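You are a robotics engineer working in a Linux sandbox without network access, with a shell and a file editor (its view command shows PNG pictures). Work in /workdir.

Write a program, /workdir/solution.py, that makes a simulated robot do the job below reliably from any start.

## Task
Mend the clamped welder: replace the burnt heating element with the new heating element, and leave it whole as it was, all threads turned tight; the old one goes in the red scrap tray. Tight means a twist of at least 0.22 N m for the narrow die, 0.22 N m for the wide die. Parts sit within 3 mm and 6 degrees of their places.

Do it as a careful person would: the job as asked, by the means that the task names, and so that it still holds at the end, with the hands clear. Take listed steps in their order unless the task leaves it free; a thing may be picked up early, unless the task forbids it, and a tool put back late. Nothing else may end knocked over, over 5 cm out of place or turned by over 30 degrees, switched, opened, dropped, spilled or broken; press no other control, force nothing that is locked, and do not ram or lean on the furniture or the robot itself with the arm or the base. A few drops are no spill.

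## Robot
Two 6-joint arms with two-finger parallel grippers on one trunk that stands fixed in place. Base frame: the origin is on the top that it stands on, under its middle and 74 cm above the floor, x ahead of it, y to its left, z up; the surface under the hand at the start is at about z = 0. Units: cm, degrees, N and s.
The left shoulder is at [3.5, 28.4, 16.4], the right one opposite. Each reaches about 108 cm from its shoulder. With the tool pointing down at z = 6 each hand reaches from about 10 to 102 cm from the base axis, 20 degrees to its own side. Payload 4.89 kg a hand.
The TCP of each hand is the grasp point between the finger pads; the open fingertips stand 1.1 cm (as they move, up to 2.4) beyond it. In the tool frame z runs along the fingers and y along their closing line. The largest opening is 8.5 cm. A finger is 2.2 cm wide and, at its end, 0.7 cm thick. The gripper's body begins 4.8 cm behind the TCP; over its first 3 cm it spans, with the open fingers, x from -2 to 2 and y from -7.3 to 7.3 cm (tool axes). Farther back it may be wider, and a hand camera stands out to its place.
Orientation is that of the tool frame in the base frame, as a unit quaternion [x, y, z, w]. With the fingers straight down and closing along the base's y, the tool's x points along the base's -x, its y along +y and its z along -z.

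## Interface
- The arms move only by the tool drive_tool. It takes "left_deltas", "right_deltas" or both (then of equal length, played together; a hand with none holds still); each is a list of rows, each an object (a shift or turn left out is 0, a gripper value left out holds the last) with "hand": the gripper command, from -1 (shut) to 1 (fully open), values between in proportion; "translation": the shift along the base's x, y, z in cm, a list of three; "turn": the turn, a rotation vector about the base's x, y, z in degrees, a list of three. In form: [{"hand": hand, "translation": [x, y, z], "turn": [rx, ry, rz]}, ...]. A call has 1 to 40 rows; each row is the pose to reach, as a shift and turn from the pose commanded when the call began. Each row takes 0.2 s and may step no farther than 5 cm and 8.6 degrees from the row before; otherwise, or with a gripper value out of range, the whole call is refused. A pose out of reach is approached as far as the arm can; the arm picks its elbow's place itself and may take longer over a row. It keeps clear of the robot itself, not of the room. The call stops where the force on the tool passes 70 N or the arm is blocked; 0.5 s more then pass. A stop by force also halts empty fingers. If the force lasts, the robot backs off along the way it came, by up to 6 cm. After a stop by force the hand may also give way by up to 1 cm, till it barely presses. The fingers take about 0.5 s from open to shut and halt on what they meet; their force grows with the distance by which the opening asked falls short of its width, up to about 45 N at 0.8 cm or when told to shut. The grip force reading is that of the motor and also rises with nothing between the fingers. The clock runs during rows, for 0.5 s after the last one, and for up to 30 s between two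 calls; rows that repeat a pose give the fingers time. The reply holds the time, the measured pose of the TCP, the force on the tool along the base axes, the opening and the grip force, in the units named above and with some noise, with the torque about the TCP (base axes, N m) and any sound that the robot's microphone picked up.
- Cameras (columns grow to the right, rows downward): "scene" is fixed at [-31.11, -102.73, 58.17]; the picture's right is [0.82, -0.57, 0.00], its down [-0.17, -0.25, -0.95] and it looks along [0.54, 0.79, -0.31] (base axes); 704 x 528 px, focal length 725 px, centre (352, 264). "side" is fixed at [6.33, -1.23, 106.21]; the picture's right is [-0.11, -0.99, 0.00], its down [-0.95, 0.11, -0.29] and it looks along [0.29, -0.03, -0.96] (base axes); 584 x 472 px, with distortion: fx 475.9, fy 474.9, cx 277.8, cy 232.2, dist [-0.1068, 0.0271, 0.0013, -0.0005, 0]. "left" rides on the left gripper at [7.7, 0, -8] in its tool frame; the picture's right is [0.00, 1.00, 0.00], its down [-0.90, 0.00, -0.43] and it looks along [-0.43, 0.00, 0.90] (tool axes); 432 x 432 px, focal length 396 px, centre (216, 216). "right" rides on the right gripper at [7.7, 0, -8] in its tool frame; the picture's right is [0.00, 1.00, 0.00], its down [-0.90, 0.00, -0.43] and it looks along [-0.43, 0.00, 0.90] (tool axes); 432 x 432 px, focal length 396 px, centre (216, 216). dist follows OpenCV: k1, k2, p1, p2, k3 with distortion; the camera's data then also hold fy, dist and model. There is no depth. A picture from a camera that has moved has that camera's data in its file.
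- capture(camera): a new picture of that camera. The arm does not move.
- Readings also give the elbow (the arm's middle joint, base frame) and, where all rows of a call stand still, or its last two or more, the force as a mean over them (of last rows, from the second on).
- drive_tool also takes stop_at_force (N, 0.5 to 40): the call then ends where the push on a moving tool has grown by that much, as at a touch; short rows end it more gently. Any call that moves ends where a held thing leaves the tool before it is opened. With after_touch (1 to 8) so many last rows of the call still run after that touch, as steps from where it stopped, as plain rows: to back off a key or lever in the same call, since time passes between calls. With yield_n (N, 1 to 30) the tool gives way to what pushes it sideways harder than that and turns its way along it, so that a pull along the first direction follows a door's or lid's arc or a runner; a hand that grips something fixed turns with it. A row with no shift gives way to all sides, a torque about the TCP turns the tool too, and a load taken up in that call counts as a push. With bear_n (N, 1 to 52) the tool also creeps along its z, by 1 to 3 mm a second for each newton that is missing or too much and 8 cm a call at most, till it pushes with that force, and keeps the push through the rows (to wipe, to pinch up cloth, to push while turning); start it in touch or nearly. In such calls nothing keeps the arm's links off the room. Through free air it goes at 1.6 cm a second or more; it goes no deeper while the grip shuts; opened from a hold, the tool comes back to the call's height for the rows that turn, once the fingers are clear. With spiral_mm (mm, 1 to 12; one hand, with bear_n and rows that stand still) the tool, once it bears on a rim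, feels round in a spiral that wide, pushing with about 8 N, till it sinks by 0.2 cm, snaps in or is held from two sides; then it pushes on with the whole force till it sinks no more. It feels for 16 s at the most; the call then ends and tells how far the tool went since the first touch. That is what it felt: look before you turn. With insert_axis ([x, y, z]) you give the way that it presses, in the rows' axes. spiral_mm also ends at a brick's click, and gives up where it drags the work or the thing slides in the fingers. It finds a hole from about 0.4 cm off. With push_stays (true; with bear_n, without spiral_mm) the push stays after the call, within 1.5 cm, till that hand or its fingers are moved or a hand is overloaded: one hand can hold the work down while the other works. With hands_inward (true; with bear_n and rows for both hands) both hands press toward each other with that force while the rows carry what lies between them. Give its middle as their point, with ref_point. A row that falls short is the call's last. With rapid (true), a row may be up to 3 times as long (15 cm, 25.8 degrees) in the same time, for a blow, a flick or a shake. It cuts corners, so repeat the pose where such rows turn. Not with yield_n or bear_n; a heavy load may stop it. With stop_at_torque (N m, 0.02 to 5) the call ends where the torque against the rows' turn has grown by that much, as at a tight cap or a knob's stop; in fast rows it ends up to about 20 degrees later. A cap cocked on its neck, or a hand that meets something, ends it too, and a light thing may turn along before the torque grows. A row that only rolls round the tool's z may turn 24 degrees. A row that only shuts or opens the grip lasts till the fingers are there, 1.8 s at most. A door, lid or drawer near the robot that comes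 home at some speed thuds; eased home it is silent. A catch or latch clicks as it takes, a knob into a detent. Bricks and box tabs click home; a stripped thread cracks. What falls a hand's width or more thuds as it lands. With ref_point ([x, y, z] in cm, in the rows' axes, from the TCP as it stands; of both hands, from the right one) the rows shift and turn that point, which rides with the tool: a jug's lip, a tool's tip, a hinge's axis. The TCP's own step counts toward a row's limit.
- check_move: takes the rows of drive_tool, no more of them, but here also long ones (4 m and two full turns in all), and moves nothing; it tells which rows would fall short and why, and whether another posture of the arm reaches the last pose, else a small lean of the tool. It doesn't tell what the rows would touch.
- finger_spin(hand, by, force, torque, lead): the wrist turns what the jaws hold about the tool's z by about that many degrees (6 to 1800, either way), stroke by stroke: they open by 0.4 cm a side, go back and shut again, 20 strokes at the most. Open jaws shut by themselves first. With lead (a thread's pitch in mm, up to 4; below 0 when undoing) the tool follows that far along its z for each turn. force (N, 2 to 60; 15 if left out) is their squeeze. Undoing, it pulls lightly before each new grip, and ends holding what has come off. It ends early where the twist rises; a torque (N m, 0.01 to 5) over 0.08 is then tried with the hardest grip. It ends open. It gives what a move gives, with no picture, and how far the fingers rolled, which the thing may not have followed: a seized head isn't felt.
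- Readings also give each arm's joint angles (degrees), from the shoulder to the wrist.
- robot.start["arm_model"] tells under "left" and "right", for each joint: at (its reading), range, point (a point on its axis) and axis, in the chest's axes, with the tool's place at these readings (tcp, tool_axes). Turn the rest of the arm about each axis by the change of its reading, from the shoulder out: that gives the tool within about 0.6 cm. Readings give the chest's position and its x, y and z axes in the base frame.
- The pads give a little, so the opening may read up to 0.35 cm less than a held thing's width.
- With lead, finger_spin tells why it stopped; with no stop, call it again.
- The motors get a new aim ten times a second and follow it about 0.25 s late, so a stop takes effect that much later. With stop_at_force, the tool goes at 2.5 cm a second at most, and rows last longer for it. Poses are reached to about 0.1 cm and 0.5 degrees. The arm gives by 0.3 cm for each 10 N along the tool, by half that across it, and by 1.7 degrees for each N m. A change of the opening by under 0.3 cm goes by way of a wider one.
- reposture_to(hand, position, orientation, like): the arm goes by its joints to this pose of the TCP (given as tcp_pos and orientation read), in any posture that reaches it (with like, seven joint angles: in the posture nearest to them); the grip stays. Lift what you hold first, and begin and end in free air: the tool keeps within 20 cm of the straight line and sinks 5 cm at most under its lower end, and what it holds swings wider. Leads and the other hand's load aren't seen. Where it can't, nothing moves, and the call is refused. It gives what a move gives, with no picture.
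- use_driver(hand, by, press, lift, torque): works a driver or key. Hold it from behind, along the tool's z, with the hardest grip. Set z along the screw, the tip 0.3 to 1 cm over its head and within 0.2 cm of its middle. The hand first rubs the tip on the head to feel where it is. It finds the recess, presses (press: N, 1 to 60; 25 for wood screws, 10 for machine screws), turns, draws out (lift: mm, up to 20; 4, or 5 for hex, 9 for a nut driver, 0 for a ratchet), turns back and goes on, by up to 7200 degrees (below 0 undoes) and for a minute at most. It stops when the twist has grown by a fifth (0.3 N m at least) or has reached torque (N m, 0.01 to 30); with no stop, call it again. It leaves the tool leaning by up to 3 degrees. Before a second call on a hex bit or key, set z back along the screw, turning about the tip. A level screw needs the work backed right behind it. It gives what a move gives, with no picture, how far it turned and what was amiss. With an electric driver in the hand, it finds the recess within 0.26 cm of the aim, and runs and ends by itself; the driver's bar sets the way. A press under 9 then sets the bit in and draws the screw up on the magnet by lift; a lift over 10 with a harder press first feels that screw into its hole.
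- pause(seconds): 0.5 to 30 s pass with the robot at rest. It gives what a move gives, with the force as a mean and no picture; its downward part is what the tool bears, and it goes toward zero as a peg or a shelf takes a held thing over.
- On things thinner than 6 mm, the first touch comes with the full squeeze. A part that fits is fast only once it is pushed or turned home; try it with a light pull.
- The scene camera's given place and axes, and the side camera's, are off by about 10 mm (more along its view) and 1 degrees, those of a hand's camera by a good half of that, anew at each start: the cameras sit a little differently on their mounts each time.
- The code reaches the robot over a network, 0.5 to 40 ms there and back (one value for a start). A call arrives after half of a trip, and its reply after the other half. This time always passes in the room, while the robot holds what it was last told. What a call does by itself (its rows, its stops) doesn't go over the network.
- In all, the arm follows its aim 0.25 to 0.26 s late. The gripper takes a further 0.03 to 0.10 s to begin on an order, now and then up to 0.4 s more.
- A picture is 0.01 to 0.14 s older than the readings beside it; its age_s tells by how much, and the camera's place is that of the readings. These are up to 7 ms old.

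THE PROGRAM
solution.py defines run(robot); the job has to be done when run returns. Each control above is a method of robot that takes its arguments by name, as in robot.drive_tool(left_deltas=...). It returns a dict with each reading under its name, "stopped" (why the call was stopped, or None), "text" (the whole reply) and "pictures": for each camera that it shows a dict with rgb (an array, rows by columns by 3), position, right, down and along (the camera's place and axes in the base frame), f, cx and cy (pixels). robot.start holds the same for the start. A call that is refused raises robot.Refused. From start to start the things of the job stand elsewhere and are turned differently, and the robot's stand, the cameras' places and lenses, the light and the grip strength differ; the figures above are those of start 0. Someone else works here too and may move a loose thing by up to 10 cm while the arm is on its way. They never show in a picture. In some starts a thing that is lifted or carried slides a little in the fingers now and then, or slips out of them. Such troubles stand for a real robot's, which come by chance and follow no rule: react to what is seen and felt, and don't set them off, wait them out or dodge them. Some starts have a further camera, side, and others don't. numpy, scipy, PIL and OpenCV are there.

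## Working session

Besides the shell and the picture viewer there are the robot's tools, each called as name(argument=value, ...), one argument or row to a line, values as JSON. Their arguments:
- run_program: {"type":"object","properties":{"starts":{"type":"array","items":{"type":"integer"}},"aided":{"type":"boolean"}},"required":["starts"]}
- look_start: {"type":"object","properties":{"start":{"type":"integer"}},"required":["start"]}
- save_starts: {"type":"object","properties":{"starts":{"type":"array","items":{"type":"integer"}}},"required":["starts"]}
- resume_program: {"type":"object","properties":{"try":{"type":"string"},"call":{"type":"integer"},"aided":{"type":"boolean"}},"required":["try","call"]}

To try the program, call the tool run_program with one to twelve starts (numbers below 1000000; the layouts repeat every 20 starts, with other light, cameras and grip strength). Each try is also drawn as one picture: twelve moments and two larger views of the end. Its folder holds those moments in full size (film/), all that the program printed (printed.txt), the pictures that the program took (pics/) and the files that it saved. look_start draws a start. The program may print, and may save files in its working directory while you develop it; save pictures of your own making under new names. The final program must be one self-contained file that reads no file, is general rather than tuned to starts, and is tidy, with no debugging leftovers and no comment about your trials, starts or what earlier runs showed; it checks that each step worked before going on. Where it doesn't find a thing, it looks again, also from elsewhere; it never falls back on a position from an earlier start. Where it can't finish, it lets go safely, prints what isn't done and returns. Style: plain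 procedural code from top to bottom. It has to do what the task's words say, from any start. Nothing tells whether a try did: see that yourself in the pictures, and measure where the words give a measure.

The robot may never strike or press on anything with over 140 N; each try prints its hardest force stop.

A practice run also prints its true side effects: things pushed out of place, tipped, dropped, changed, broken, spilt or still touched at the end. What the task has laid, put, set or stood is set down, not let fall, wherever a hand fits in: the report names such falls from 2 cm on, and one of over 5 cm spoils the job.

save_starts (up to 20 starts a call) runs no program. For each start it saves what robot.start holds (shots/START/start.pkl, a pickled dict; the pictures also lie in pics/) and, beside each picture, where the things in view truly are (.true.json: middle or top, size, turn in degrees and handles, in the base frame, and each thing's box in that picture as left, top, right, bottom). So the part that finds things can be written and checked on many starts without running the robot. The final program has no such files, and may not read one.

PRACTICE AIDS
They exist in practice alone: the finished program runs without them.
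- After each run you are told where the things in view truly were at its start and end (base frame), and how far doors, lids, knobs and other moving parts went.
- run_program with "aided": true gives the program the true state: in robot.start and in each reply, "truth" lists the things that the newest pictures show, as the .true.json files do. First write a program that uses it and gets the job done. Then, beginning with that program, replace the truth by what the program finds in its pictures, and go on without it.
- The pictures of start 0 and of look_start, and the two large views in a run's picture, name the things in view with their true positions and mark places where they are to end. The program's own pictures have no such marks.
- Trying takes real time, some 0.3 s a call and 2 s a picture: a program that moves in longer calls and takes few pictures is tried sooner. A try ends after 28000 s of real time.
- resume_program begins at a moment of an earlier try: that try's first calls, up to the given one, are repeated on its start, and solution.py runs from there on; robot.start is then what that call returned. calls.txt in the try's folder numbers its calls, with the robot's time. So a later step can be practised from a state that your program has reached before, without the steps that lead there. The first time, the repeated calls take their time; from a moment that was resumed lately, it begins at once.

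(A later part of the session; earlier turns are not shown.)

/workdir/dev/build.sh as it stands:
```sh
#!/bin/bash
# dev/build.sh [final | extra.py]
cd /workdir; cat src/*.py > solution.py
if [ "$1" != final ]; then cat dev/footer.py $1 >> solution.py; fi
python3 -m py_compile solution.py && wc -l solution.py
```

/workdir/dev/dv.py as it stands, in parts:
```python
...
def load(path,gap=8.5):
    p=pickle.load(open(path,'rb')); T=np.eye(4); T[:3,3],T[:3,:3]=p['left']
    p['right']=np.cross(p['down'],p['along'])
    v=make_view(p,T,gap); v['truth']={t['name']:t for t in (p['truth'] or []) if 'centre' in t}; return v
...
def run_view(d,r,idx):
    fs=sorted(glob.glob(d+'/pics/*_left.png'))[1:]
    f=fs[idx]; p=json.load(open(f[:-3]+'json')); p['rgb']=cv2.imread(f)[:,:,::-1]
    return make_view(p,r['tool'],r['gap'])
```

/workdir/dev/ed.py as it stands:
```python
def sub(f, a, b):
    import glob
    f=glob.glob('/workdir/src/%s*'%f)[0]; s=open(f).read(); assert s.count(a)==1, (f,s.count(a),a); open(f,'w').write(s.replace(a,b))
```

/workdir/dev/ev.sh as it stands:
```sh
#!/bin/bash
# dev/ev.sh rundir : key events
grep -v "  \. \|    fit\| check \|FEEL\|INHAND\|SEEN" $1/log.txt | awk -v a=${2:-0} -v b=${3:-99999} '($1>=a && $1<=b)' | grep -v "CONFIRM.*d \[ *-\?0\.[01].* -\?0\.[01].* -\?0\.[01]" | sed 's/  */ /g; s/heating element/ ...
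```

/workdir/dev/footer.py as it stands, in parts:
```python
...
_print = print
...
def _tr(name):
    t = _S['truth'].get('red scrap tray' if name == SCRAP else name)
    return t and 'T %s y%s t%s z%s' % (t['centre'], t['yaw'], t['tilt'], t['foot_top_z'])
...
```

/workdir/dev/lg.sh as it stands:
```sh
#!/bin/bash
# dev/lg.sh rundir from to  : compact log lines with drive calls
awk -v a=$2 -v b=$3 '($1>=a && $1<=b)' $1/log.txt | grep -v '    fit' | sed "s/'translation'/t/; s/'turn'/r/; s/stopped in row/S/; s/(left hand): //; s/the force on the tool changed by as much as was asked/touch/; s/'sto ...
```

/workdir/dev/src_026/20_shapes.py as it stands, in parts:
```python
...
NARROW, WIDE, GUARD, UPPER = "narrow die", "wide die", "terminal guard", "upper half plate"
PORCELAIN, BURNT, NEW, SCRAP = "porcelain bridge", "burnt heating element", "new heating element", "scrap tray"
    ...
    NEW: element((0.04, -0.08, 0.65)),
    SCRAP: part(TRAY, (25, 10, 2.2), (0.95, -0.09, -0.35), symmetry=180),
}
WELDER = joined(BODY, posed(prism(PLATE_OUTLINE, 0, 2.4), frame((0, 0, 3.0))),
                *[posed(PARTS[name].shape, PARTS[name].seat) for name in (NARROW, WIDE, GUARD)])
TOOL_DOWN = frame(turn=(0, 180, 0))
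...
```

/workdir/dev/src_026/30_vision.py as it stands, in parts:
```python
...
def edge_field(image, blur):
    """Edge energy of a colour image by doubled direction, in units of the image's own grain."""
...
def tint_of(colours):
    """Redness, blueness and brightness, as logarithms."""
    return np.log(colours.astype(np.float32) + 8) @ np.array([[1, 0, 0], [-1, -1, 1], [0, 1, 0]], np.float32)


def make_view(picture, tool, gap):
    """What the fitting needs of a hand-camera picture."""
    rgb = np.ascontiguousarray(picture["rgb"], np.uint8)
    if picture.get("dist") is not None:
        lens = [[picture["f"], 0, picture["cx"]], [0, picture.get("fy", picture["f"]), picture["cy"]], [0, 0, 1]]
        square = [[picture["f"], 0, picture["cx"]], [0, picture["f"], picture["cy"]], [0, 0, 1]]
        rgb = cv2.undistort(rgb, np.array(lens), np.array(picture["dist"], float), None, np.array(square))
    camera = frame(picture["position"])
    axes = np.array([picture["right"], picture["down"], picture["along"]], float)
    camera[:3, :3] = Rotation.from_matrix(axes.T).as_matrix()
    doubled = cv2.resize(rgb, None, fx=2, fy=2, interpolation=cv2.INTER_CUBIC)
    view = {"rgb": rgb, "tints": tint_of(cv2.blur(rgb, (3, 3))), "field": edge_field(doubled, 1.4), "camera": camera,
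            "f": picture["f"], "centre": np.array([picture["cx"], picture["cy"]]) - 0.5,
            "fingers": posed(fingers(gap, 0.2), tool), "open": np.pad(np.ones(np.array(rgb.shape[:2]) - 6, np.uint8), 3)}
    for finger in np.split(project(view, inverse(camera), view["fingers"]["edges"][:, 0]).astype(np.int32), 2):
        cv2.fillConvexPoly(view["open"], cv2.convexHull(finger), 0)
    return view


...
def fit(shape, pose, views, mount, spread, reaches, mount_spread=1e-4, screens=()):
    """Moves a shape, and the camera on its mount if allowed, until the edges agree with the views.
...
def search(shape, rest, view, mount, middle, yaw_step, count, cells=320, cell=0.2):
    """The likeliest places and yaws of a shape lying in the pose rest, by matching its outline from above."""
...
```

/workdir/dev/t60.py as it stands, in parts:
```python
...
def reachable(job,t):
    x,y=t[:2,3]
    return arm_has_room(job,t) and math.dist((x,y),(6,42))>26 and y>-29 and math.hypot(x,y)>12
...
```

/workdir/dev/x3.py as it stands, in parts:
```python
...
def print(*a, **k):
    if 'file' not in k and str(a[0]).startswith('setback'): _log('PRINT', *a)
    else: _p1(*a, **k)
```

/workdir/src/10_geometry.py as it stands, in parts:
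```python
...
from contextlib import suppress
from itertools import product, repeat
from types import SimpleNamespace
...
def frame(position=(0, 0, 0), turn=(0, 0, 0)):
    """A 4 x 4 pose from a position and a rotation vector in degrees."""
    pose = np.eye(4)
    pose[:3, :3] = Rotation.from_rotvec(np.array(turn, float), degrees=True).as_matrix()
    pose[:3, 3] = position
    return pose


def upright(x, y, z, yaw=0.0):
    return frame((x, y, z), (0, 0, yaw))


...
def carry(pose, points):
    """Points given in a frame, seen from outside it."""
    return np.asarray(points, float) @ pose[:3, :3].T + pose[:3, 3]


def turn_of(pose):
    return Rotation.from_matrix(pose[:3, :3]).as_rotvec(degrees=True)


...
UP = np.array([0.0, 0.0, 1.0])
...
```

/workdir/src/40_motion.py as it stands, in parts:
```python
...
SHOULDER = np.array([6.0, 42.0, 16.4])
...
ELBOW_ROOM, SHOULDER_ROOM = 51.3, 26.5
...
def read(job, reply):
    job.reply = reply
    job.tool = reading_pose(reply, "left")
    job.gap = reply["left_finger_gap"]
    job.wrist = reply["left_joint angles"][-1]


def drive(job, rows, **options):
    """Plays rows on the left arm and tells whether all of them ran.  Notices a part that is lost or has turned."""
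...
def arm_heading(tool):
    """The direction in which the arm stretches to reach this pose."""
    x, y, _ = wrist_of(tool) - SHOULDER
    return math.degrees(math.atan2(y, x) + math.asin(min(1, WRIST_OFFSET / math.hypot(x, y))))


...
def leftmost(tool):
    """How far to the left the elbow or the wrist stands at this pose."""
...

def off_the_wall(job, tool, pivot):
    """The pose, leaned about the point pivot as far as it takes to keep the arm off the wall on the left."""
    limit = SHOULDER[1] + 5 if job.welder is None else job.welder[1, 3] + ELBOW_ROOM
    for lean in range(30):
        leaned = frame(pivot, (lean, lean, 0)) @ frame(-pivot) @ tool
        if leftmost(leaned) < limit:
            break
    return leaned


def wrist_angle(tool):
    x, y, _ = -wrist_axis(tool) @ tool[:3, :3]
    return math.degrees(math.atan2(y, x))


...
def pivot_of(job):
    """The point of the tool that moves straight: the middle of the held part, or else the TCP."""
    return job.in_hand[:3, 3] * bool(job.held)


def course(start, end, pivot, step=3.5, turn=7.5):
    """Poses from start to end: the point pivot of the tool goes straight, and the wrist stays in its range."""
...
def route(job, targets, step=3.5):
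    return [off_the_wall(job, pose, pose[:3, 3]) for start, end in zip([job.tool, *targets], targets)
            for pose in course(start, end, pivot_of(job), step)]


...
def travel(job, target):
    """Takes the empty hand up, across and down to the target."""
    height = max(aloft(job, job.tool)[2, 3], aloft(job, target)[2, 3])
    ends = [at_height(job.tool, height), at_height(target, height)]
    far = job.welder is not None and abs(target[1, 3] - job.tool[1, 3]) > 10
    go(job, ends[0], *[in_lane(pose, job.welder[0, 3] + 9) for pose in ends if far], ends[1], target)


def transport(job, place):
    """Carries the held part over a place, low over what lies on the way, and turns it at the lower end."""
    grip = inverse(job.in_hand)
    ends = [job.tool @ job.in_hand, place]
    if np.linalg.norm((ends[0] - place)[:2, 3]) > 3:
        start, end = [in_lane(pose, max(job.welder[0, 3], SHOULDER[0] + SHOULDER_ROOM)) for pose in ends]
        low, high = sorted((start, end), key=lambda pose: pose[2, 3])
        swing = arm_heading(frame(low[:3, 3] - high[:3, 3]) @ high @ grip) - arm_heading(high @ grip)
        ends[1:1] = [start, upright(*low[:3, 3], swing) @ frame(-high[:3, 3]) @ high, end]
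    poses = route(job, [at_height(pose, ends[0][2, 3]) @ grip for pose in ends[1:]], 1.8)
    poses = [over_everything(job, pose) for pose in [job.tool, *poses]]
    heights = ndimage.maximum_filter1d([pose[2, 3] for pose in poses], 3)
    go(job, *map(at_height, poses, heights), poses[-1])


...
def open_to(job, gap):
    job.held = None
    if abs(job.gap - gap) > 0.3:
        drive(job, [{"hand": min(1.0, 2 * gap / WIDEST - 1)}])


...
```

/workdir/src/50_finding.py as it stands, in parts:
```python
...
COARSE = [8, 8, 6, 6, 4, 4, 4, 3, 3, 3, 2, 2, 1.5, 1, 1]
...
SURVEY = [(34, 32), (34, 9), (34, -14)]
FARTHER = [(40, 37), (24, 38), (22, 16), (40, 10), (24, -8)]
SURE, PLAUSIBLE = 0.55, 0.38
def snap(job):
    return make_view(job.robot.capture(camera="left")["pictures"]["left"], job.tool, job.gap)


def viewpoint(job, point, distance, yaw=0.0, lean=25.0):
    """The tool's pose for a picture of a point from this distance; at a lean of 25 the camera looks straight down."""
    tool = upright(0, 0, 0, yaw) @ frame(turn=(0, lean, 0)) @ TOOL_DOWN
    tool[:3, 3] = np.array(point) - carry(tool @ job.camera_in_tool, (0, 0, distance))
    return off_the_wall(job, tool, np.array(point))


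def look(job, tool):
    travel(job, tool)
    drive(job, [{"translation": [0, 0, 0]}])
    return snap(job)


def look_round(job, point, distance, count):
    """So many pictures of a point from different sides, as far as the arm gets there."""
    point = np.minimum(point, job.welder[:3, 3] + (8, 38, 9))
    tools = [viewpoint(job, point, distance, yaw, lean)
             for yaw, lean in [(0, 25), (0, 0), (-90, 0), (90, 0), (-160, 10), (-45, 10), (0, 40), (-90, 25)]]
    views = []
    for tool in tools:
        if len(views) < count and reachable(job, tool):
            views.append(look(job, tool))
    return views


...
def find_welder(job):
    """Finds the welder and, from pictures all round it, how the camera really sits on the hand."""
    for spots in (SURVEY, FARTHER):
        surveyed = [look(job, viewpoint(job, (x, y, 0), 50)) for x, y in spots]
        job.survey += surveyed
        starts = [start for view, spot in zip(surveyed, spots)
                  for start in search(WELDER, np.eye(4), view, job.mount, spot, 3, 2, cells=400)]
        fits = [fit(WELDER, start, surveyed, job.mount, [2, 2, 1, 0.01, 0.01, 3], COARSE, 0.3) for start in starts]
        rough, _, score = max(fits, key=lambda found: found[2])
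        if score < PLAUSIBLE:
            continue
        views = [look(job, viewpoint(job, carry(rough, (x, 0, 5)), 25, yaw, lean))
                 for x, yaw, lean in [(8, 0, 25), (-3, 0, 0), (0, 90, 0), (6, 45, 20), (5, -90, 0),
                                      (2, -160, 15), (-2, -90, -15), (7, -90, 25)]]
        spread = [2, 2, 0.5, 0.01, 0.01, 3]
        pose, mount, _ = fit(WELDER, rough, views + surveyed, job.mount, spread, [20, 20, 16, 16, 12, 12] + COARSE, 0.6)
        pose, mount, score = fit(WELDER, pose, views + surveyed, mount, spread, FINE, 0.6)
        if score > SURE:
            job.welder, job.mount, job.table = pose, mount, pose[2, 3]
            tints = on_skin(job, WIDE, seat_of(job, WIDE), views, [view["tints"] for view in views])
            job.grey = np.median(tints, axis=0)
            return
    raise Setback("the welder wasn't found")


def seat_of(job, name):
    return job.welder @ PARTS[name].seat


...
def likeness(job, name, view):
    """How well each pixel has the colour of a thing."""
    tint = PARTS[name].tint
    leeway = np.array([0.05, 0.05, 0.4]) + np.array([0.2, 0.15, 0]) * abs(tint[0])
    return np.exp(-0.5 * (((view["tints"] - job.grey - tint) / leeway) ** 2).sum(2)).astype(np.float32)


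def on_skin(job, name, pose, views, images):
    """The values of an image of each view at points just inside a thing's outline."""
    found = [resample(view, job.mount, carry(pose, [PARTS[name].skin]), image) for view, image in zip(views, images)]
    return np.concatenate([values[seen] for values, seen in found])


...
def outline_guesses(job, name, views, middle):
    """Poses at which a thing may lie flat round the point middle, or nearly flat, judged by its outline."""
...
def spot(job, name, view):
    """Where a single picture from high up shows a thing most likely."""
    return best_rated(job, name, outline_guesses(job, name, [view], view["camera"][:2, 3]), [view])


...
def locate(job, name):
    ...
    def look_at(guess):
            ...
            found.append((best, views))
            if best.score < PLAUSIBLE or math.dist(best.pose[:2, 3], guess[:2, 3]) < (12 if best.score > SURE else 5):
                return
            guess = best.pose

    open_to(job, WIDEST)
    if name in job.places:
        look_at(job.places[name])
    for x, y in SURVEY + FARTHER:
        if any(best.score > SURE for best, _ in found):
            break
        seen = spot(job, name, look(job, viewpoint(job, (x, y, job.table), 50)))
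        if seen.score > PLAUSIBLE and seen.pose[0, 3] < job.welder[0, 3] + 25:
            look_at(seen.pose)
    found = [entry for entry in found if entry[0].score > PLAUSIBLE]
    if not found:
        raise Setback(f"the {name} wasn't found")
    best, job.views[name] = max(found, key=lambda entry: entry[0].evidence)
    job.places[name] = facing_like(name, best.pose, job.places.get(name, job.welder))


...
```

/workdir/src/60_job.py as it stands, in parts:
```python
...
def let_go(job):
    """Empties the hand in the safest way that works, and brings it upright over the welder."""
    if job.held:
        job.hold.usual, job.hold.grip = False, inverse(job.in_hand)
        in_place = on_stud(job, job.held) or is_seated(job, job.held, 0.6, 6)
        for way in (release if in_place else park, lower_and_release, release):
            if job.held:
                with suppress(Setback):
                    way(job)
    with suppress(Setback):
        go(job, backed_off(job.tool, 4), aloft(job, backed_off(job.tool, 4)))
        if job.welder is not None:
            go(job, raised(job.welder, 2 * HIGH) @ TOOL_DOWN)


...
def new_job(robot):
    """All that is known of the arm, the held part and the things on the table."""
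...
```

```bash
cd /workdir; cat dev/dv.py; grep -n "scrap tray" runs/031_start122/log.txt | cut -c1-200 | head; grep -n "DONE" runs/031_start138/log.txt | cut -c1-100; head -5 runs/031_start138/calls.txt
```

```text
import pickle,glob,sys,time
for _f in ['src/00_head.py','src/10_geometry.py','src/20_shapes.py','src/30_vision.py']: exec(open('/workdir/'+_f).read())
np.set_printoptions(precision=2,suppress=True,linewidth=200)
def load(path,gap=8.5):
    p=pickle.load(open(path,'rb')); T=np.eye(4); T[:3,3],T[:3,:3]=p['left']
    p['right']=np.cross(p['down'],p['along'])
    v=make_view(p,T,gap); v['truth']={t['name']:t for t in (p['truth'] or []) if 'centre' in t}; return v
def overlay(v,items,mount,sc=2,crop=None):
    im=cv2.resize(v['rgb'][:,:,::-1],None,fx=sc,fy=sc,interpolation=cv2.INTER_CUBIC)
    for shape,pose in items:
        P,px,n,off,m=match_edges(shape,pose,v,mount,1.0)
        for q,w in zip(px,m):
            c=((q+0.5)*sc-0.5)
            cv2.circle(im,(int(c[0]*16),int(c[1]*16)),14,(0,255,0) if w>0.5 else (255,0,255),-1,cv2.LINE_AA,4)
    return im
def sheet(ims,cols,out='/workdir/dev/v1.png'):
    ims=list(ims)
    H=max(i.shape[0] for i in ims); W=max(i.shape[1] for i in ims)
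    ims=[cv2.copyMakeBorder(i,0,H-i.shape[0],0,W-i.shape[1],0) for i in ims]
    while len(ims)%cols: ims.append(np.zeros_like(ims[0]))
    cv2.imwrite(out,np.vstack([np.hstack(ims[r:r+cols]) for r in range(0,len(ims),cols)]))
RUNS=sorted(glob.glob('/workdir/runs/01[56]_*'))
def true_welder(v):
    c=v['truth']['upper half plate']['centre']; return upright(c[0],c[1],0,-90)
import json
def run_views(d):
    out={}
    for r in pickle.load(open(d+'/rec.pkl','rb')):
        out[r['n']]=r
    return out
def run_view(d,r,idx):
    fs=sorted(glob.glob(d+'/pics/*_left.png'))[1:]
    f=fs[idx]; p=json.load(open(f[:-3]+'json')); p['rgb']=cv2.imread(f)[:,:,::-1]
    return make_view(p,r['tool'],r['gap'])
34:  35   60.6 SEEN scrap tray [28.79 21.52 -0.12] y89.8 t0.6 0.83 156
43:  35   60.6 SEEN scrap tray [28.79 21.69 -0.16] y-90.1 t1.0 0.76 149
52:  35   60.6 SEEN scrap tray [37.98 -7.    0.02] y-89.5 t0.1 0.00 -inf
334: 229  398.2 RECOG scrap tray [215, 219, 224, 229] [28.82 21.5  -0.16] y-90.0 t1.0 0.79 604
335: 229  398.2 LOCATE scrap tray [28.82 21.5  -0.16] y-90.0 t1.0 T [28.7, 21.5, 1.1] y-90.0 t0 z[0.0, 2.2]
352: 242  428.0 confirm RAISED the scrap tray isn't where it was
353: 242  428.0 PRINT setback: the scrap tray isn't where it was
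381: 270  474.8 RECOG scrap tray [256, 260, 265, 270] [28.83 21.49 -0.2 ] y-90.0 t1.4 0.76 539
382: 270  474.8 LOCATE scrap tray [28.83 21.49 -0.2 ] y-90.0 t1.4 T [28.7, 21.5, 1.1] y-90.0 t0 z[0.0, 2.2]
425: 308  562.3 CONFIRM scrap tray [28.84 21.48 -0.23] y-90.0 t1.8 d [ 0.01  0.01 -0.03] T [28.7, 21.5, 1.1] y-90.0 t0 z[0.0, 2.2]
163:  98  189.7 DONE narrow die park
237: 156  294.0 DONE wide die park
264: 174  320.0 DONE terminal guard park
292: 193  345.7 DONE upper half plate park
319: 211  369.6 DONE porcelain bridge park
367: 251  438.4 DONE burnt heating element scrap
551: 390  702.0 DONE new heating element fit_part
636: 457  806.3 DONE porcelain bridge fit_part
686: 491  854.0 DONE upper half plate fit_part
721: 516  887.5 DONE terminal guard fit_part
788: 572  991.3 DONE wide die screw_on
858: 631 1097.3 DONE narrow die screw_on
1 7.7 s drive_tool
2 9.6 s drive_tool
3 10.3 s drive_tool
4 10.3 s capture
5 12.8 s drive_tool
```

```bash
cd /workdir; cp -r src dev/src_031; cat > dev/t70.py <<'E'
exec(open('/workdir/dev/dv.py').read())
for f in ['40_motion','50_finding']: exec(open('/workdir/src/%s.py'%f).read())
for d in sorted(glob.glob('/workdir/runs/03[1]_*')+glob.glob('/workdir/runs/026_*')):
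    try: R=pickle.load(open(d+'/rec.pkl','rb'))
    except Exception: continue
    job=SimpleNamespace(mount=R[-1]['mount'],welder=R[-1]['welder'])
    if job.welder is None: continue
    fw=[(i,r) for i,r in enumerate(R) if 'find_welder' in r['stack']][3:]
    vs=[run_view(d,r,i) for i,r in fw]
    job.grey=np.median(on_skin(job,WIDE,seat_of(job,WIDE),vs,[v['tints'] for v in vs]),axis=0)
    for i,r in enumerate(R):
        if r['stack'][0]=='scrap':
            v=run_view(d,r,i); p=r['places'][SCRAP]
            t=on_skin(job,SCRAP,p,[v],[v['tints']])-job.grey
            print(d[-12:],r['n'],len(t),np.median(t,0),'%.2f'%on_skin(job,SCRAP,p,[v],[likeness(job,SCRAP,v)]).mean(), '%.2f'%(t[:,0]>0.45).mean())
E
python3 dev/t70.py
```

```text
026_start104 256 267 [ 1.1  -0.11 -0.77] 0.31 0.84
026_start106 369 271 [ 1.12 -0.12 -1.06] 0.27 0.96
026_start111 253 255 [ 1.06 -0.11 -0.68] 0.43 0.84
026_start112 253 242 [ 1.1  -0.09 -0.78] 0.32 0.88
026_start113 252 272 [ 1.15 -0.11 -0.88] 0.22 0.90
026_start114 252 242 [ 1.13 -0.1  -1.06] 0.22 0.97
026_start115 252 264 [ 1.08 -0.1  -0.83] 0.32 0.97
026_start116 253 248 [ 1.11 -0.1  -0.83] 0.31 0.96
026_start120 251 254 [ 0.96 -0.1  -0.76] 0.38 0.96
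031_start121 240 253 [ 1.1  -0.09 -0.85] 0.24 0.86
031_start122 242 267 [ 1.16 -0.11 -1.14] 0.21 0.96
031_start122 308 233 [ 1.18 -0.1  -0.95] 0.28 0.97
031_start123 242 261 [ 1.08 -0.1  -0.77] 0.32 0.86
031_start125 240 258 [ 1.04 -0.11 -0.8 ] 0.35 0.85
031_start127 247 277 [ 1.17 -0.11 -1.17] 0.25 0.99
031_start127 254 255 [ 1.17 -0.09 -0.94] 0.22 0.87
031_start128 240 254 [ 1.13 -0.1  -0.79] 0.28 0.85
031_start129 243 254 [ 1.09 -0.09 -0.8 ] 0.32 0.86
031_start130 312 255 [ 1.12 -0.1  -0.79] 0.30 0.84
031_start133 241 261 [ 1.08 -0.09 -0.74] 0.31 0.88
031_start137 242 267 [ 0.98 -0.09 -0.65] 0.42 0.83
031_start138 242 255 [ 1.14 -0.09 -0.99] 0.26 0.96
```

```bash
cd /workdir; cat > /tmp/e1.py <<'E'
exec(open('/workdir/dev/ed.py').read())
sub('20', '(0.95, -0.09, -0.35)', '(1.02, -0.1, -0.6)')
sub('50', 'np.array([0.2, 0.15, 0]) * abs(tint[0])', 'np.array([0.2, 0.15, 0]) * abs(tint[0]) + 0.4 * UP * (name == SCRAP)')
E
python3 /tmp/e1.py; python3 - <<'E'
s=open('/workdir/dev/t70.py').read()
s=s[:s.index('    for i,r in enumerate(R):\n        if r')]+'''
    P=[r['places'][SCRAP] for r in R if r['stack'][0]=='scrap']
    if not P: continue
    out=[]
    for i,r in enumerate(R):
        if r['stack'][0]=='scrap' or i<3 or ('locate' in r['stack'] and SCRAP in r['places'] and np.linalg.norm((r['tool']-P[0])[:2,3])<14):
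            v=run_view(d,r,i); x=on_skin(job,SCRAP,P[0],[v],[likeness(job,SCRAP,v)])
            if len(x)>200: out.append('%s%.2f'%(r['stack'][0][0] if r['stack'][0]=='scrap' else '',x.mean()))
    print(d[-12:],*out[:12])
'''
open('/workdir/dev/t71.py','w').write(s)
E
python3 dev/t71.py
```

```text
026_start104 0.58 0.65 0.60 0.72 0.73 0.65 0.72 s0.60 0.69 0.46
026_start106 0.64 0.62 0.70 0.71 0.65 0.67 0.70 0.71 0.66 0.66 0.69 0.70
026_start111 0.58 0.65 0.60 0.72 0.74 0.66 0.74 s0.66 0.78
026_start112 0.60 0.70 0.60 0.72 0.76 0.68 0.74 s0.60 0.68
026_start113 0.61 0.65 0.69 0.65 0.69 0.63 s0.54
026_start114 0.62 0.66 0.62 0.71 0.73 0.64 0.71 s0.57 0.66 0.47
026_start115 0.56 0.64 0.62 0.69 0.73 0.66 0.72 s0.61 0.73 0.71
026_start116 0.62 0.61 0.71 0.66 0.65 0.70 s0.59 0.72
026_start120 0.61 0.66 0.60 0.72 0.72 0.65 0.71 s0.59
031_start121 0.59 0.71 0.65 0.68 0.69 0.61 0.71 s0.53 0.62
031_start122 0.60 0.63 0.56 0.70 0.72 0.62 0.70 s0.53 0.68 0.72 0.63 0.71
031_start123 0.61 0.60 0.72 0.65 0.67 0.70 s0.52 0.66
031_start125 0.63 0.62 0.69 0.66 0.70 0.63 s0.55 0.71
031_start127 0.50 0.57 0.56 0.69 0.67 0.72 0.59 s0.53 s0.43 0.71
031_start128 0.60 0.53 0.68 0.62 0.68 0.62 s0.53 0.67 0.57
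031_start129 0.54 0.59 0.58 0.69 0.72 0.65 0.70 s0.59 0.69
031_start130 0.57 0.61 0.61 0.67 0.62 0.59 0.68 s0.58 0.63
031_start133 0.68 0.64 0.72 0.64 0.68 0.66 s0.59
031_start137 0.58 0.57 0.70 0.63 0.65 0.70 s0.60 0.67
031_start138 0.58 0.64 0.59 0.69 0.70 0.63 0.69 s0.58 0.63 0.60
```

```bash
cd /workdir; cat > /tmp/e2.py <<'E'
exec(open('/workdir/dev/ed.py').read())
sub('50', '''    leeway = np.array([0.05, 0.05, 0.4]) + np.array([0.2, 0.15, 0]) * abs(tint[0]) + 0.4 * UP * (name == SCRAP)
''', '''    leeway = np.array([0.05 + 0.2 * abs(tint[0]), 0.05 + 0.15 * abs(tint[0]), 0.8 if name == SCRAP else 0.4])
''')
sub('40', '''def off_the_wall(job, tool, pivot):
    """The pose, leaned about the point pivot as far as it takes to keep the arm off the wall on the left."""
    limit = SHOULDER[1] + 5 if job.welder is None else job.welder[1, 3] + ELBOW_ROOM
    for lean in range(30):
        leaned = frame(pivot, (lean, lean, 0)) @ frame(-pivot) @ tool
        if leftmost(leaned) < limit:
''', '''def off_the_wall(job, tool, pivot, allowed=-math.inf):
    """The pose, leaned about the point pivot as far as it takes to keep the arm off the wall on the left."""
    limit = SHOULDER[1] + 5 if job.welder is None else job.welder[1, 3] + ELBOW_ROOM
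    for lean in range(30):
        leaned = frame(pivot, (lean, lean, 0)) @ frame(-pivot) @ tool
        if leftmost(leaned) < max(limit, allowed):
''')
sub('40', '''    return [off_the_wall(job, pose, pose[:3, 3]) for start, end in zip([job.tool, *targets], targets)
            for pose in course(start, end, pivot_of(job), step)]
''', '''    """Poses through the targets, with the arm no nearer to the wall than it may be, or than it is now."""
    poses = [pose for start, end in zip([job.tool, *targets], targets) for pose in course(start, end, pivot_of(job), step)]
    return [off_the_wall(job, pose, pose[:3, 3], leftmost(job.tool) + 0.1) for pose in poses]
''')
E
python3 /tmp/e2.py; sed -n 1,30p runs/031_start126/log.txt | cut -c1-220; python3 - <<'E'
import pickle,glob,numpy as np
for f in sorted(glob.glob('/workdir/shots/*/start.pkl')):
    s=pickle.load(open(f,'rb')); print(f.split('/')[-2], s['left_tcp_pos'], s['left_elbow'], s['right_tcp_pos'], end=' | ')
E
```

```text
   1    7.8   . 1 {} {} [58.94, 43.91, 33.1] F [0.2, -0.2, -0.4] T [-0.01, 0.0, 0.01] g 8.46 0.0 j -16.8 
   2   10.3   . 16 {'translation': [-21.78, -11.96, 6.41], 'turn': [-0.0, 25.0, -0.0]} {} [57.39, 43.94, 35.51] F [0.7, 0.8, -0.2] T [-0.01, -0.03, 0.03] g 8.46 0.1 j -6.1 stopped in row 6 (left hand): the arm was blocke
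   3   12.0   . 6 {'translation': [1.55, -0.03, -2.41], 'turn': [-16.74, -16.16, 0.0]} {} [58.84, 43.92, 33.13] F [-0.8, -0.1, -0.3] T [-0.01, 0.01, 0.0] g 8.46 0.1 j -16.6 
   3   12.0 find_welder RAISED the arm didn't get through
   3   12.0 PRINT Stopped: the arm didn't get through. Not done: find the welder; take off the narrow die; take off the wide die; take off the terminal guard; take off the upper half plate; take off the porcelain bridge;
   4   14.4   . 8 {'translation': [-0.0, 0.01, 4.0], 'turn': [24.0, 24.0, 0.0]} {} [57.38, 43.92, 34.75] F [0.5, 0.3, -0.1] T [0.01, -0.02, -0.02] g 8.46 0.1 j -6.1 stopped in row 6 (left hand): the arm was blocked (hand
   5   16.2   . 6 {'translation': [1.46, 0.0, -1.62], 'turn': [-16.47, -16.39, -0.1]} {} [58.79, 43.91, 33.13] F [-1.0, 1.0, 0.5] T [0.0, 0.01, 0.01] g 8.46 0.0 j -16.7 
0 [52.5, 19.75, 35.38] [6.23, 41.22, 58.88] [57.99, -35.75, 34.93] | 1 [50.34, 24.79, 32.65] [2.25, 41.77, 58.79] [52.81, -18.94, 37.0] | 10 [49.15, 34.64, 36.44] [-1.25, 40.25, 58.12] [53.19, -17.78, 32.36] | 11 [57.32, 24.93, 27.67] [9.53, 40.96, 58.58] [53.15, -17.96, 28.48] | 12 [59.17, 22.24, 34.11] [11.73, 40.69, 58.61] [52.37, -20.14, 31.13] | 13 [53.48, 44.25, 28.47] [3.13, 40.3, 58.86] [55.59, -7.35, 36.71] | 14 [56.35, 24.04, 27.12] [9.45, 41.16, 58.9] [53.26, -17.6, 26.56] | 15 [50.71, 24.0, 29.89] [3.35, 41.83, 58.92] [52.5, -19.69, 33.33] | 16 [50.91, 39.23, 31.0] [0.28, 39.93, 58.4] [55.52, -7.96, 36.64] | 17 [46.76, 31.02, 34.89] [-3.06, 40.64, 57.66] [55.48, -8.32, 26.6] | 18 [53.74, 29.19, 28.73] [4.85, 41.47, 58.96] [56.97, -19.38, 27.97] | 19 [48.82, 27.65, 30.6] [-0.05, 41.41, 58.56] [54.28, -14.19, 35.14] | 2 [51.97, 21.15, 32.85] [5.38, 41.26, 58.99] [51.91, -21.29, 34.13] | 3 [56.27, 38.05, 31.36] [5.83, 41.31, 58.89] [54.15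, -14.7, 32.1] | 4 [52.74, 19.12, 29.35] [7.53, 40.82, 58.95] [59.69, -22.74, 27.17] | 5 [55.78, 42.93, 37.43] [5.21, 40.97, 58.85] [55.54, -7.82, 28.81] | 6 [54.36, 47.59, 33.27] [3.93, 40.51, 58.92] [46.77, -8.21, 34.3] | 7 [54.51, 33.08, 28.42] [4.67, 41.27, 58.77] [57.84, -18.89, 35.35] | 8 [47.28, 39.63, 29.3] [-3.09, 38.91, 57.77] [54.29, -14.19, 37.09] | 9 [50.95, 23.45, 35.5] [3.46, 41.59, 58.89] [54.29, -14.14, 35.66] | 
```

```bash
cd /workdir; cat > /tmp/e3.py <<'E'
exec(open('/workdir/dev/ed.py').read())
sub('50', '''def look(job, tool):
    travel(job, tool)
    drive(job, [{"translation": [0, 0, 0]}])
    return snap(job)
''', '''def looks(job, tools):
    """Pictures from these poses, one after the other, leaving out those that the arm doesn't get to."""
    for tool in tools:
        with suppress(Setback):
            travel(job, tool)
            drive(job, [{"translation": [0, 0, 0]}])
            yield snap(job)


def overhead(job, spots):
    return looks(job, [viewpoint(job, (x, y, job.table), 50) for x, y in spots])
''')
sub('50', '''    views = []
    for tool in tools:
        if len(views) < count and reachable(job, tool):
            views.append(look(job, tool))
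    return views
''', '''    return list(islice(looks(job, (tool for tool in tools if reachable(job, tool))), count))
''')
sub('10', 'from itertools import product, repeat', 'from itertools import islice, product, repeat')
sub('50', '''        surveyed = [look(job, viewpoint(job, (x, y, 0), 50)) for x, y in spots]
        job.survey += surveyed
        starts = [start for view, spot in zip(surveyed, spots)
                  for start in search(WELDER, np.eye(4), view, job.mount, spot, 3, 2, cells=400)]
        fits = [fit(WELDER, start, surveyed, job.mount, [2, 2, 1, 0.01, 0.01, 3], COARSE, 0.3) for start in starts]
        rough, _, score = max(fits, key=lambda found: found[2])
        if score < PLAUSIBLE:
            continue
        views = [look(job, viewpoint(job, carry(rough, (x, 0, 5)), 25, yaw, lean))
                 for x, yaw, lean in [(8, 0, 25), (-3, 0, 0), (0, 90, 0), (6, 45, 20), (5, -90, 0),
                                      (2, -160, 15), (-2, -90, -15), (7, -90, 25)]]
''', '''        surveyed = list(overhead(job, spots))
        job.survey += surveyed
        starts = [start for view in surveyed
                  for start in search(WELDER, np.eye(4), view, job.mount, view["middle"], 3, 2, cells=400)]
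        fits = [fit(WELDER, start, surveyed, job.mount, [2, 2, 1, 0.01, 0.01, 3], COARSE, 0.3) for start in starts]
        rough, _, score = max(fits, key=lambda found: found[2], default=(None, None, 0))
        if score < PLAUSIBLE:
            continue
        sides = [(8, 0, 25), (-3, 0, 0), (0, 90, 0), (6, 45, 20), (5, -90, 0), (2, -160, 15), (-2, -90, -15), (7, -90, 25)]
        views = list(looks(job, [viewpoint(job, carry(rough, (x, 0, 5)), 25, yaw, lean) for x, yaw, lean in sides]))
''')
sub('50', "        if score > SURE:\n            job.welder", "        if score > SURE and len(views) > 4:\n            job.welder")
sub('50', '''outline_guesses(job, name, [view], view["camera"][:2, 3])''', '''outline_guesses(job, name, [view], view["middle"])''')
sub('50', '''    for x, y in SURVEY + FARTHER:
        if any(best.score > SURE for best, _ in found):
            break
        seen = spot(job, name, look(job, viewpoint(job, (x, y, job.table), 50)))
        if seen.score > PLAUSIBLE and seen.pose[0, 3] < job.welder[0, 3] + 25:
            look_at(seen.pose)
''', '''    for place in SURVEY + FARTHER:
        if any(best.score > SURE for best, _ in found):
            break
        for view in overhead(job, [place]):
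            seen = spot(job, name, view)
            if seen.score > PLAUSIBLE and seen.pose[0, 3] < job.welder[0, 3] + 25:
                look_at(seen.pose)
''')
sub('30', '''    view = {"rgb": rgb, "tints": tint_of(cv2.blur(rgb, (3, 3))), "field": edge_field(doubled, 1.4), "camera": camera,
            "f": picture["f"], "centre": np.array([picture["cx"], picture["cy"]]) - 0.5,
''', '''    view = {"rgb": rgb, "tints": tint_of(cv2.blur(rgb, (3, 3))), "field": edge_field(doubled, 1.4),
            "camera": camera, "middle": carry(camera, -camera[2, 3] / camera[2, 2] * UP)[:2],
            "f": picture["f"], "centre": np.array([picture["cx"], picture["cy"]]) - 0.5,
''')
# swing only near the wrist's limit
sub('40', '''        swing = arm_heading(frame(low[:3, 3] - high[:3, 3]) @ high @ grip) - arm_heading(high @ grip)
        ends[1:1] = [start, upright(*low[:3, 3], swing) @ frame(-high[:3, 3]) @ high, end]
''', '''        middle = frame(low[:3, 3] - high[:3, 3]) @ high
        if abs(wrist_angle(high @ grip)) > 110:
            middle = upright(*low[:3, 3], arm_heading(middle @ grip) - arm_heading(high @ grip)) @ frame(-high[:3, 3]) @ high
        ends[1:1] = [start, middle, end]
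''')
sub('60', '''        for way in (release if in_place else park, lower_and_release, release):
''', '''        for way in [release] if in_place else [park, park, park, lower_and_release, release]:
''')
E
python3 /tmp/e3.py; dev/ev.sh runs/031_start127 250 330 170 | head -30; dev/lg.sh runs/031_start138 285 312 200
```

```text
 263 469.5 DONE burnt  scrap
 281 491.9 RECOG new  [268, 272, 276, 281] [39.21 25.84 1.08] y-178.5 t7.6 0.74 633
 281 491.9 LOCATE new  [39.21 25.84 1.08] y-178.5 t7.6 T [39.3, 25.8, 1.8] y-179.0 t7 z[-0.3, 3.9]
 282 491.9 GRIP new  True w 4.78 skew 0.0 up [0. 0. 1.] tool [31.82 25.39 4.23] y-178.5 t7.6
 285 531.7 CONFIRM new  [39.21 25.84 1.05] y-178.5 t7.7 d [ 0. 0. -0.03] T [39.3, 25.8, 1.8] y-179.0 t7 z[-0.3, 3.9]
 309 575.1 DONE new  fit_part
 310 575.1 GRIP porcelain bridge True w 4.4 skew 0.0 up [0. 0. 1.] tool [ 16.23 -22.87 2.42] y-89.6 t0.1
 312 578.0 CONFIRM porcelain bridge [ 16.25 -22.48 0.04] y-89.5 t0.2 d [ 0. 0.01 -0.01] T [16.3, -22.4, 0.6] y-90.0 t0 z[0.0, 1.2]
 329 603.1 DONE porcelain bridge fit_part
 330 603.1 GRIP upper half plate True w 5.6 skew 0.0 up [0. 0. 1.] tool [16.19 -3.14 2.28] y-89.8 t0.0
 285  520.7   . 2 {t: [-0.04, 0.01, -0.0], r: [-0.0, 0.0, -0.0]} [38.27, -13.19, 11.48] F [0.1, 0.2, -0.6] T [-0.03, -0.03, 0.02] g 4.8 30.1 j -41.7 
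 286  521.6   . 2 {t: [-0.04, 0.01, -0.0], r: [-0.0, 0.0, -0.0]} [38.19, -13.16, 11.54] F [0.2, 0.7, -0.1] T [-0.02, -0.05, 0.01] g 4.8 30.8 j -41.7 
 287  525.3   . 16 {t: [0.0, 0.0, -4.7]} {saf: 8} [38.19, -13.17, 6.79] F [0.0, 0.8, -1.0] T [-0.04, -0.01, 0.01] g 4.8 30.4 j -41.7 
 287  525.3 FEEL new heating element False [38.19 -5.39  4.37] y-89.7 t0.2 seat [-0.01 -0.02  0.55]
 288  527.4   . 22 {t: [0.0, 0.0, -2.2]} {saf: 8} [38.22, -13.18, 6.5] F [-0.6, 0.8, 1.0] T [-0.05, -0.02, 0.0] g 4.8 30.8 j -41.7 S 8 touch; the c
 288  527.4 FEEL new heating element True [38.22 -5.4   4.08] y-89.7 t0.2 seat [0.   0.01 0.26]
 289  528.7   . 4 {t: [-0.04, 0.01, 4.98], r: [-0.23, 0.0, -0.24]} [38.19, -13.15, 11.44] F [-0.9, -0.5, -1.1] T [-0.08, -0.04, -0.02] g 4.8 30.7 j -42.2 
 290  528.7 INHAND new heating element [-0.16  0.06  0.08] [-0.52  0.03 -0.33] [38.26 -5.35  9.  ] y-90.3 t0.0 T [38.2, -5.4, 9.8] y-90.0 t0 z[8.7, 10.9]
 291  531.0   . 2 {t: [-0.02, -0.05, 0.05], r: [-0.06, -0.03, 0.28]} [38.2, -13.16, 11.52] F [0.0, 1.3, -1.1] T [-0.05, 0.02, 0.03] g 4.8 31.3 j -41.7 
 292  534.7   . 16 {t: [0.0, 0.0, -4.63]} {saf: 8} [38.11, -13.25, 6.87] F [-0.2, -0.7, -0.1] T [-0.03, -0.01, 0.0] g 4.8 30.8 j -41.6 
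 292  534.7 FEEL new heating element False [38.13 -5.45  4.4 ] y-89.8 t0.1 seat [ 0.06 -0.08  0.58]
 293  536.7   . 22 {t: [0.0, 0.0, -2.2]} {saf: 8} [38.12, -13.18, 6.53] F [-0.8, -0.9, 1.7] T [-0.01, 0.0, 0.0] g 4.8 30.7 j -41.6 S 7 touch; the c
 293  536.7 FEEL new heating element True [38.14 -5.38  4.09] y-89.8 t0.1 seat [-0.02 -0.06  0.27]
 294  538.2   . 5 {t: [0.05, 0.08, 4.84], r: [-0.06, 0.13, -0.12]} [38.15, -13.06, 11.36] F [-0.6, 0.7, -1.0] T [-0.04, -0.02, 0.03] g 4.8 30.3 j -41.7 
 295  538.2 INHAND new heating element [-0.17  0.06  0.24] [-0.61  1.06 -0.42] [38.14 -5.25  9.05] y-89.8 t0.9 T [38.1, -5.4, 9.8] y-90.0 t1 z[8.6, 11.0]
 296  540.5   . 2 {t: [0.03, -0.0, -0.01], r: [-0.93, -0.14, -0.21]} [38.14, -13.04, 11.35] F [0.4, -0.7, -0.7] T [-0.05, -0.03, 0.0] g 4.8 30.6 j -42.6 
 297  541.5   . 2 {t: [0.01, -0.01, 0.0], r: [0.0, -0.32, 0.2]} [38.21, -13.1, 11.34] F [1.1, -0.2, -0.9] T [-0.02, -0.02, -0.04] g 4.8 30.8 j -42.5 
 298  542.4   . 2 {t: [-0.07, 0.03, 0.0], r: [0.0, 0.0, 0.31]} [38.21, -13.11, 11.31] F [-0.7, -0.5, -2.1] T [-0.04, -0.01, 0.02] g 4.8 30.6 j -41.9 
 299  543.3   . 2 {t: [-0.02, 0.03, 0.0], r: [-0.0, 0.0, -0.0]} [38.11, -13.07, 11.38] F [-0.4, 0.2, -1.1] T [-0.03, 0.02, 0.0] g 4.8 30.9 j -41.8 
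 300  544.2   . 2 {t: [0.05, -0.0, -0.0], r: [-0.0, 0.0, -0.0]} [38.24, -13.12, 11.35] F [0.2, 0.1, -2.1] T [-0.04, 0.0, 0.01] g 4.8 30.6 j -41.9 
 301  545.1   . 2 {t: [-0.04, 0.03, -0.0], r: [-0.0, 0.0, -0.0]} [38.24, -13.07, 11.32] F [-0.1, -0.1, -1.3] T [-0.06, 0.02, 0.0] g 4.8 30.8 j -41.9 
 302  546.1   . 2 {t: [-0.04, -0.0, 0.0], r: [-0.0, 0.0, -0.0]} [38.14, -13.03, 11.29] F [0.5, -0.6, -0.7] T [-0.09, 0.0, -0.01] g 4.8 31.0 j -41.9 
 303  549.6   . 15 {t: [0.0, 0.0, -4.44]} {saf: 8} [38.19, -13.12, 6.89] F [-0.6, 0.6, -0.6] T [-0.02, 0.01, 0.03] g 4.8 31.2 j -41.9 
 303  549.6 FEEL new heating element False [38.22 -5.35  4.46] y-89.9 t0.3 seat [-0.04  0.02  0.64]
 304  551.8   . 22 {t: [0.0, 0.0, -2.2]} {saf: 8} [38.16, -13.07, 6.49] F [0.5, -0.2, 0.6] T [0.03, 0.02, -0.03] g 4.8 30.4 j -42.1 S 8 touch; the c
 304  551.8 FEEL new heating element True [38.2  -5.3   4.06] y-90.0 t0.1 seat [-0.09 -0.01  0.24]
 305  553.1   . 4 {t: [0.02, -0.19, 4.98], r: [-0.04, 0.11, 0.04]} [38.11, -13.16, 11.43] F [0.6, 0.8, -0.2] T [-0.06, 0.01, -0.02] g 4.8 30.9 j -42.0 
 306  553.1 INHAND new heating element [-0.18  0.06  0.25] [-0.65  1.15 -0.34] [38.13 -5.4   8.98] y-89.9 t0.1 T [38.1, -5.5, 9.7] y-90.0 t0 z[8.6, 10.8]
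 307  555.4   . 2 {t: [0.06, -0.1, 0.04], r: [0.11, -0.0, -0.12]} [38.18, -13.29, 11.46] F [-0.3, -0.8, -0.1] T [-0.02, -0.04, 0.01] g 4.8 31.0 j -41.9 
 308  559.1   . 16 {t: [0.0, 0.0, -4.59]} {saf: 8} [38.24, -13.39, 6.91] F [-0.5, 0.0, 0.3] T [-0.06, 0.02, 0.01] g 4.8 31.0 j -41.9 
 308  559.1 FEEL new heating element False [38.26 -5.63  4.46] y-89.9 t0.1 seat [0.23 0.06 0.64]
 309  561.4   . 22 {t: [0.0, 0.0, -2.2]} {saf: 8} [38.21, -13.32, 6.52] F [-0.4, 1.7, 0.8] T [0.03, 0.01, -0.02] g 4.8 30.9 j -41.8 S 8 touch; the c
 309  561.4 FEEL new heating element True [38.24 -5.52  4.17] y-89.8 t0.6 seat [0.13 0.03 0.35]
 310  562.7   . 4 {t: [0.04, 0.16, 4.95], r: [-0.62, 0.07, -0.13]} [38.19, -13.2, 11.52] F [-0.3, 0.1, -0.5] T [-0.03, -0.02, 0.02] g 4.8 31.2 j -42.2 
 311  562.7 INHAND new heating element [-0.16  0.07  0.25] [-0.69  1.25 -0.4 ] [38.22 -5.47  9.01] y-89.9 t0.6 T [38.2, -5.5, 9.8] y-90.0 t0 z[8.7, 10.8]
 312  564.9   . 2 {t: [0.05, 0.05, -0.05], r: [0.5, -0.21, -0.05]} [38.27, -13.15, 11.37] F [0.5, 0.4, -0.2] T [-0.03, -0.02, -0.02] g 4.8 31.3 j -42.1 
```

```bash
cd /workdir; sed -n 286,290p runs/031_start138/calls.txt; cat > dev/x6.py <<'E'

def _run(robot):
    robot.start = {**robot.start, "pictures": robot.capture(camera="left")["pictures"]}; job = new_job(robot); job.welder = None
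    _print('z0', job.tool[:3, 3], job.gap)
    for n, r, t in ((5, 0.1, 0.4), (8, 0.13, 0.7)):
        rows = [{"translation": [r * math.cos(a), r * math.sin(a), 0], "turn": [0, 0, t * math.sin(2 * a + 1)]} for a in np.radians(np.arange(0, 720, 45))] + [{}] * 2
        drive(job, rows, bear_n=n)
        snap(job)
        _print('wiggled', n, job.tool[:3, 3], turn_of(job.tool @ TOOL_DOWN), job.reply['left_ft_force'], job.reply['left_wrist_torque'], job.reply['stopped'], _tr(NEW))
    job.held_width = job.gap
    open_to(job, 6.0); drive(job, [{'translation': [0, 0, 3]}, {'translation': [0, 0, 6]}])
    snap(job); _print(_tr(NEW))
E
dev/build.sh dev/x6.py
```

```text
286 521.6 s drive_tool
287 525.3 s drive_tool
288 527.4 s drive_tool
289 528.7 s drive_tool
290 528.7 s capture
1637 solution.py
```

resume_program(
  try="031_start138",
  call=288,
  aided=true,
)

```text
start 138: the program ran to its end; ended at 538 s after 8 calls; force stops 0; side effects: none; picture: runs/032_start138/film.png
truly, at the start (base frame, cm): new heating element middle [40.7, 21.7, 2.5], turned -90.0 degrees; upper half plate middle [38.2, -3.0, 4.8], turned -90.0 degrees; terminal guard middle [38.2, -14.1, 4.4], turned -90.0 degrees; narrow die middle [38.2, 1.0, 6.9], turned -90.0 degrees; wide die middle [38.2, -7.0, 7.2], turned -90.0 degrees; red scrap tray top [28.7, 21.5, 0.4], turned -90.0 degrees; leaflet middle [57.0, 1.5, 13.3], turned -88.0 degrees; red scrap tray middle [28.7, 21.5, 1.1], turned -90.0 degrees
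truly, at the end (base frame, cm): new heating element middle [38.2, -5.4, 4.7], turned -90.0 degrees; upper half plate middle [26.2, -3.1, 0.6], turned -90.0 degrees; porcelain bridge middle [26.4, -22.9, 0.6], turned -90.0 degrees; terminal guard middle [26.3, -17.0, 1.8], turned -90.0 degrees; narrow die middle [17.8, 1.0, 1.5], turned -170.0 degrees; wide die middle [16.8, -6.9, 1.8], turned -166.0 degrees; leaflet middle [57.0, 1.5, 13.3], turned -88.0 degrees; red scrap tray middle [28.7, 21.5, 1.1], turned -90.0 degrees
z0 [ 38.19 -13.18   6.49] 4.79
wiggled 5 [ 38.18 -13.11   6.47] [  0.51  -0.38 -89.59] [-0.5, 0.7, 3.8] [-0.01, 0.04, 0.02] None T [38.2, -5.4, 4.7] y-90.0 t0 z[3.7, 5.8]
wiggled 8 [ 38.19 -13.12   6.46] [  0.51  -0.25 -89.59] [-0.7, 1.0, 5.5] [0.04, 0.01, 0.02] None T [38.2, -5.4, 4.7] y-90.0 t0 z[3.7, 5.8]
T [38.2, -5.4, 4.7] y-90.0 t0 z[3.7, 5.8]
t=538
```

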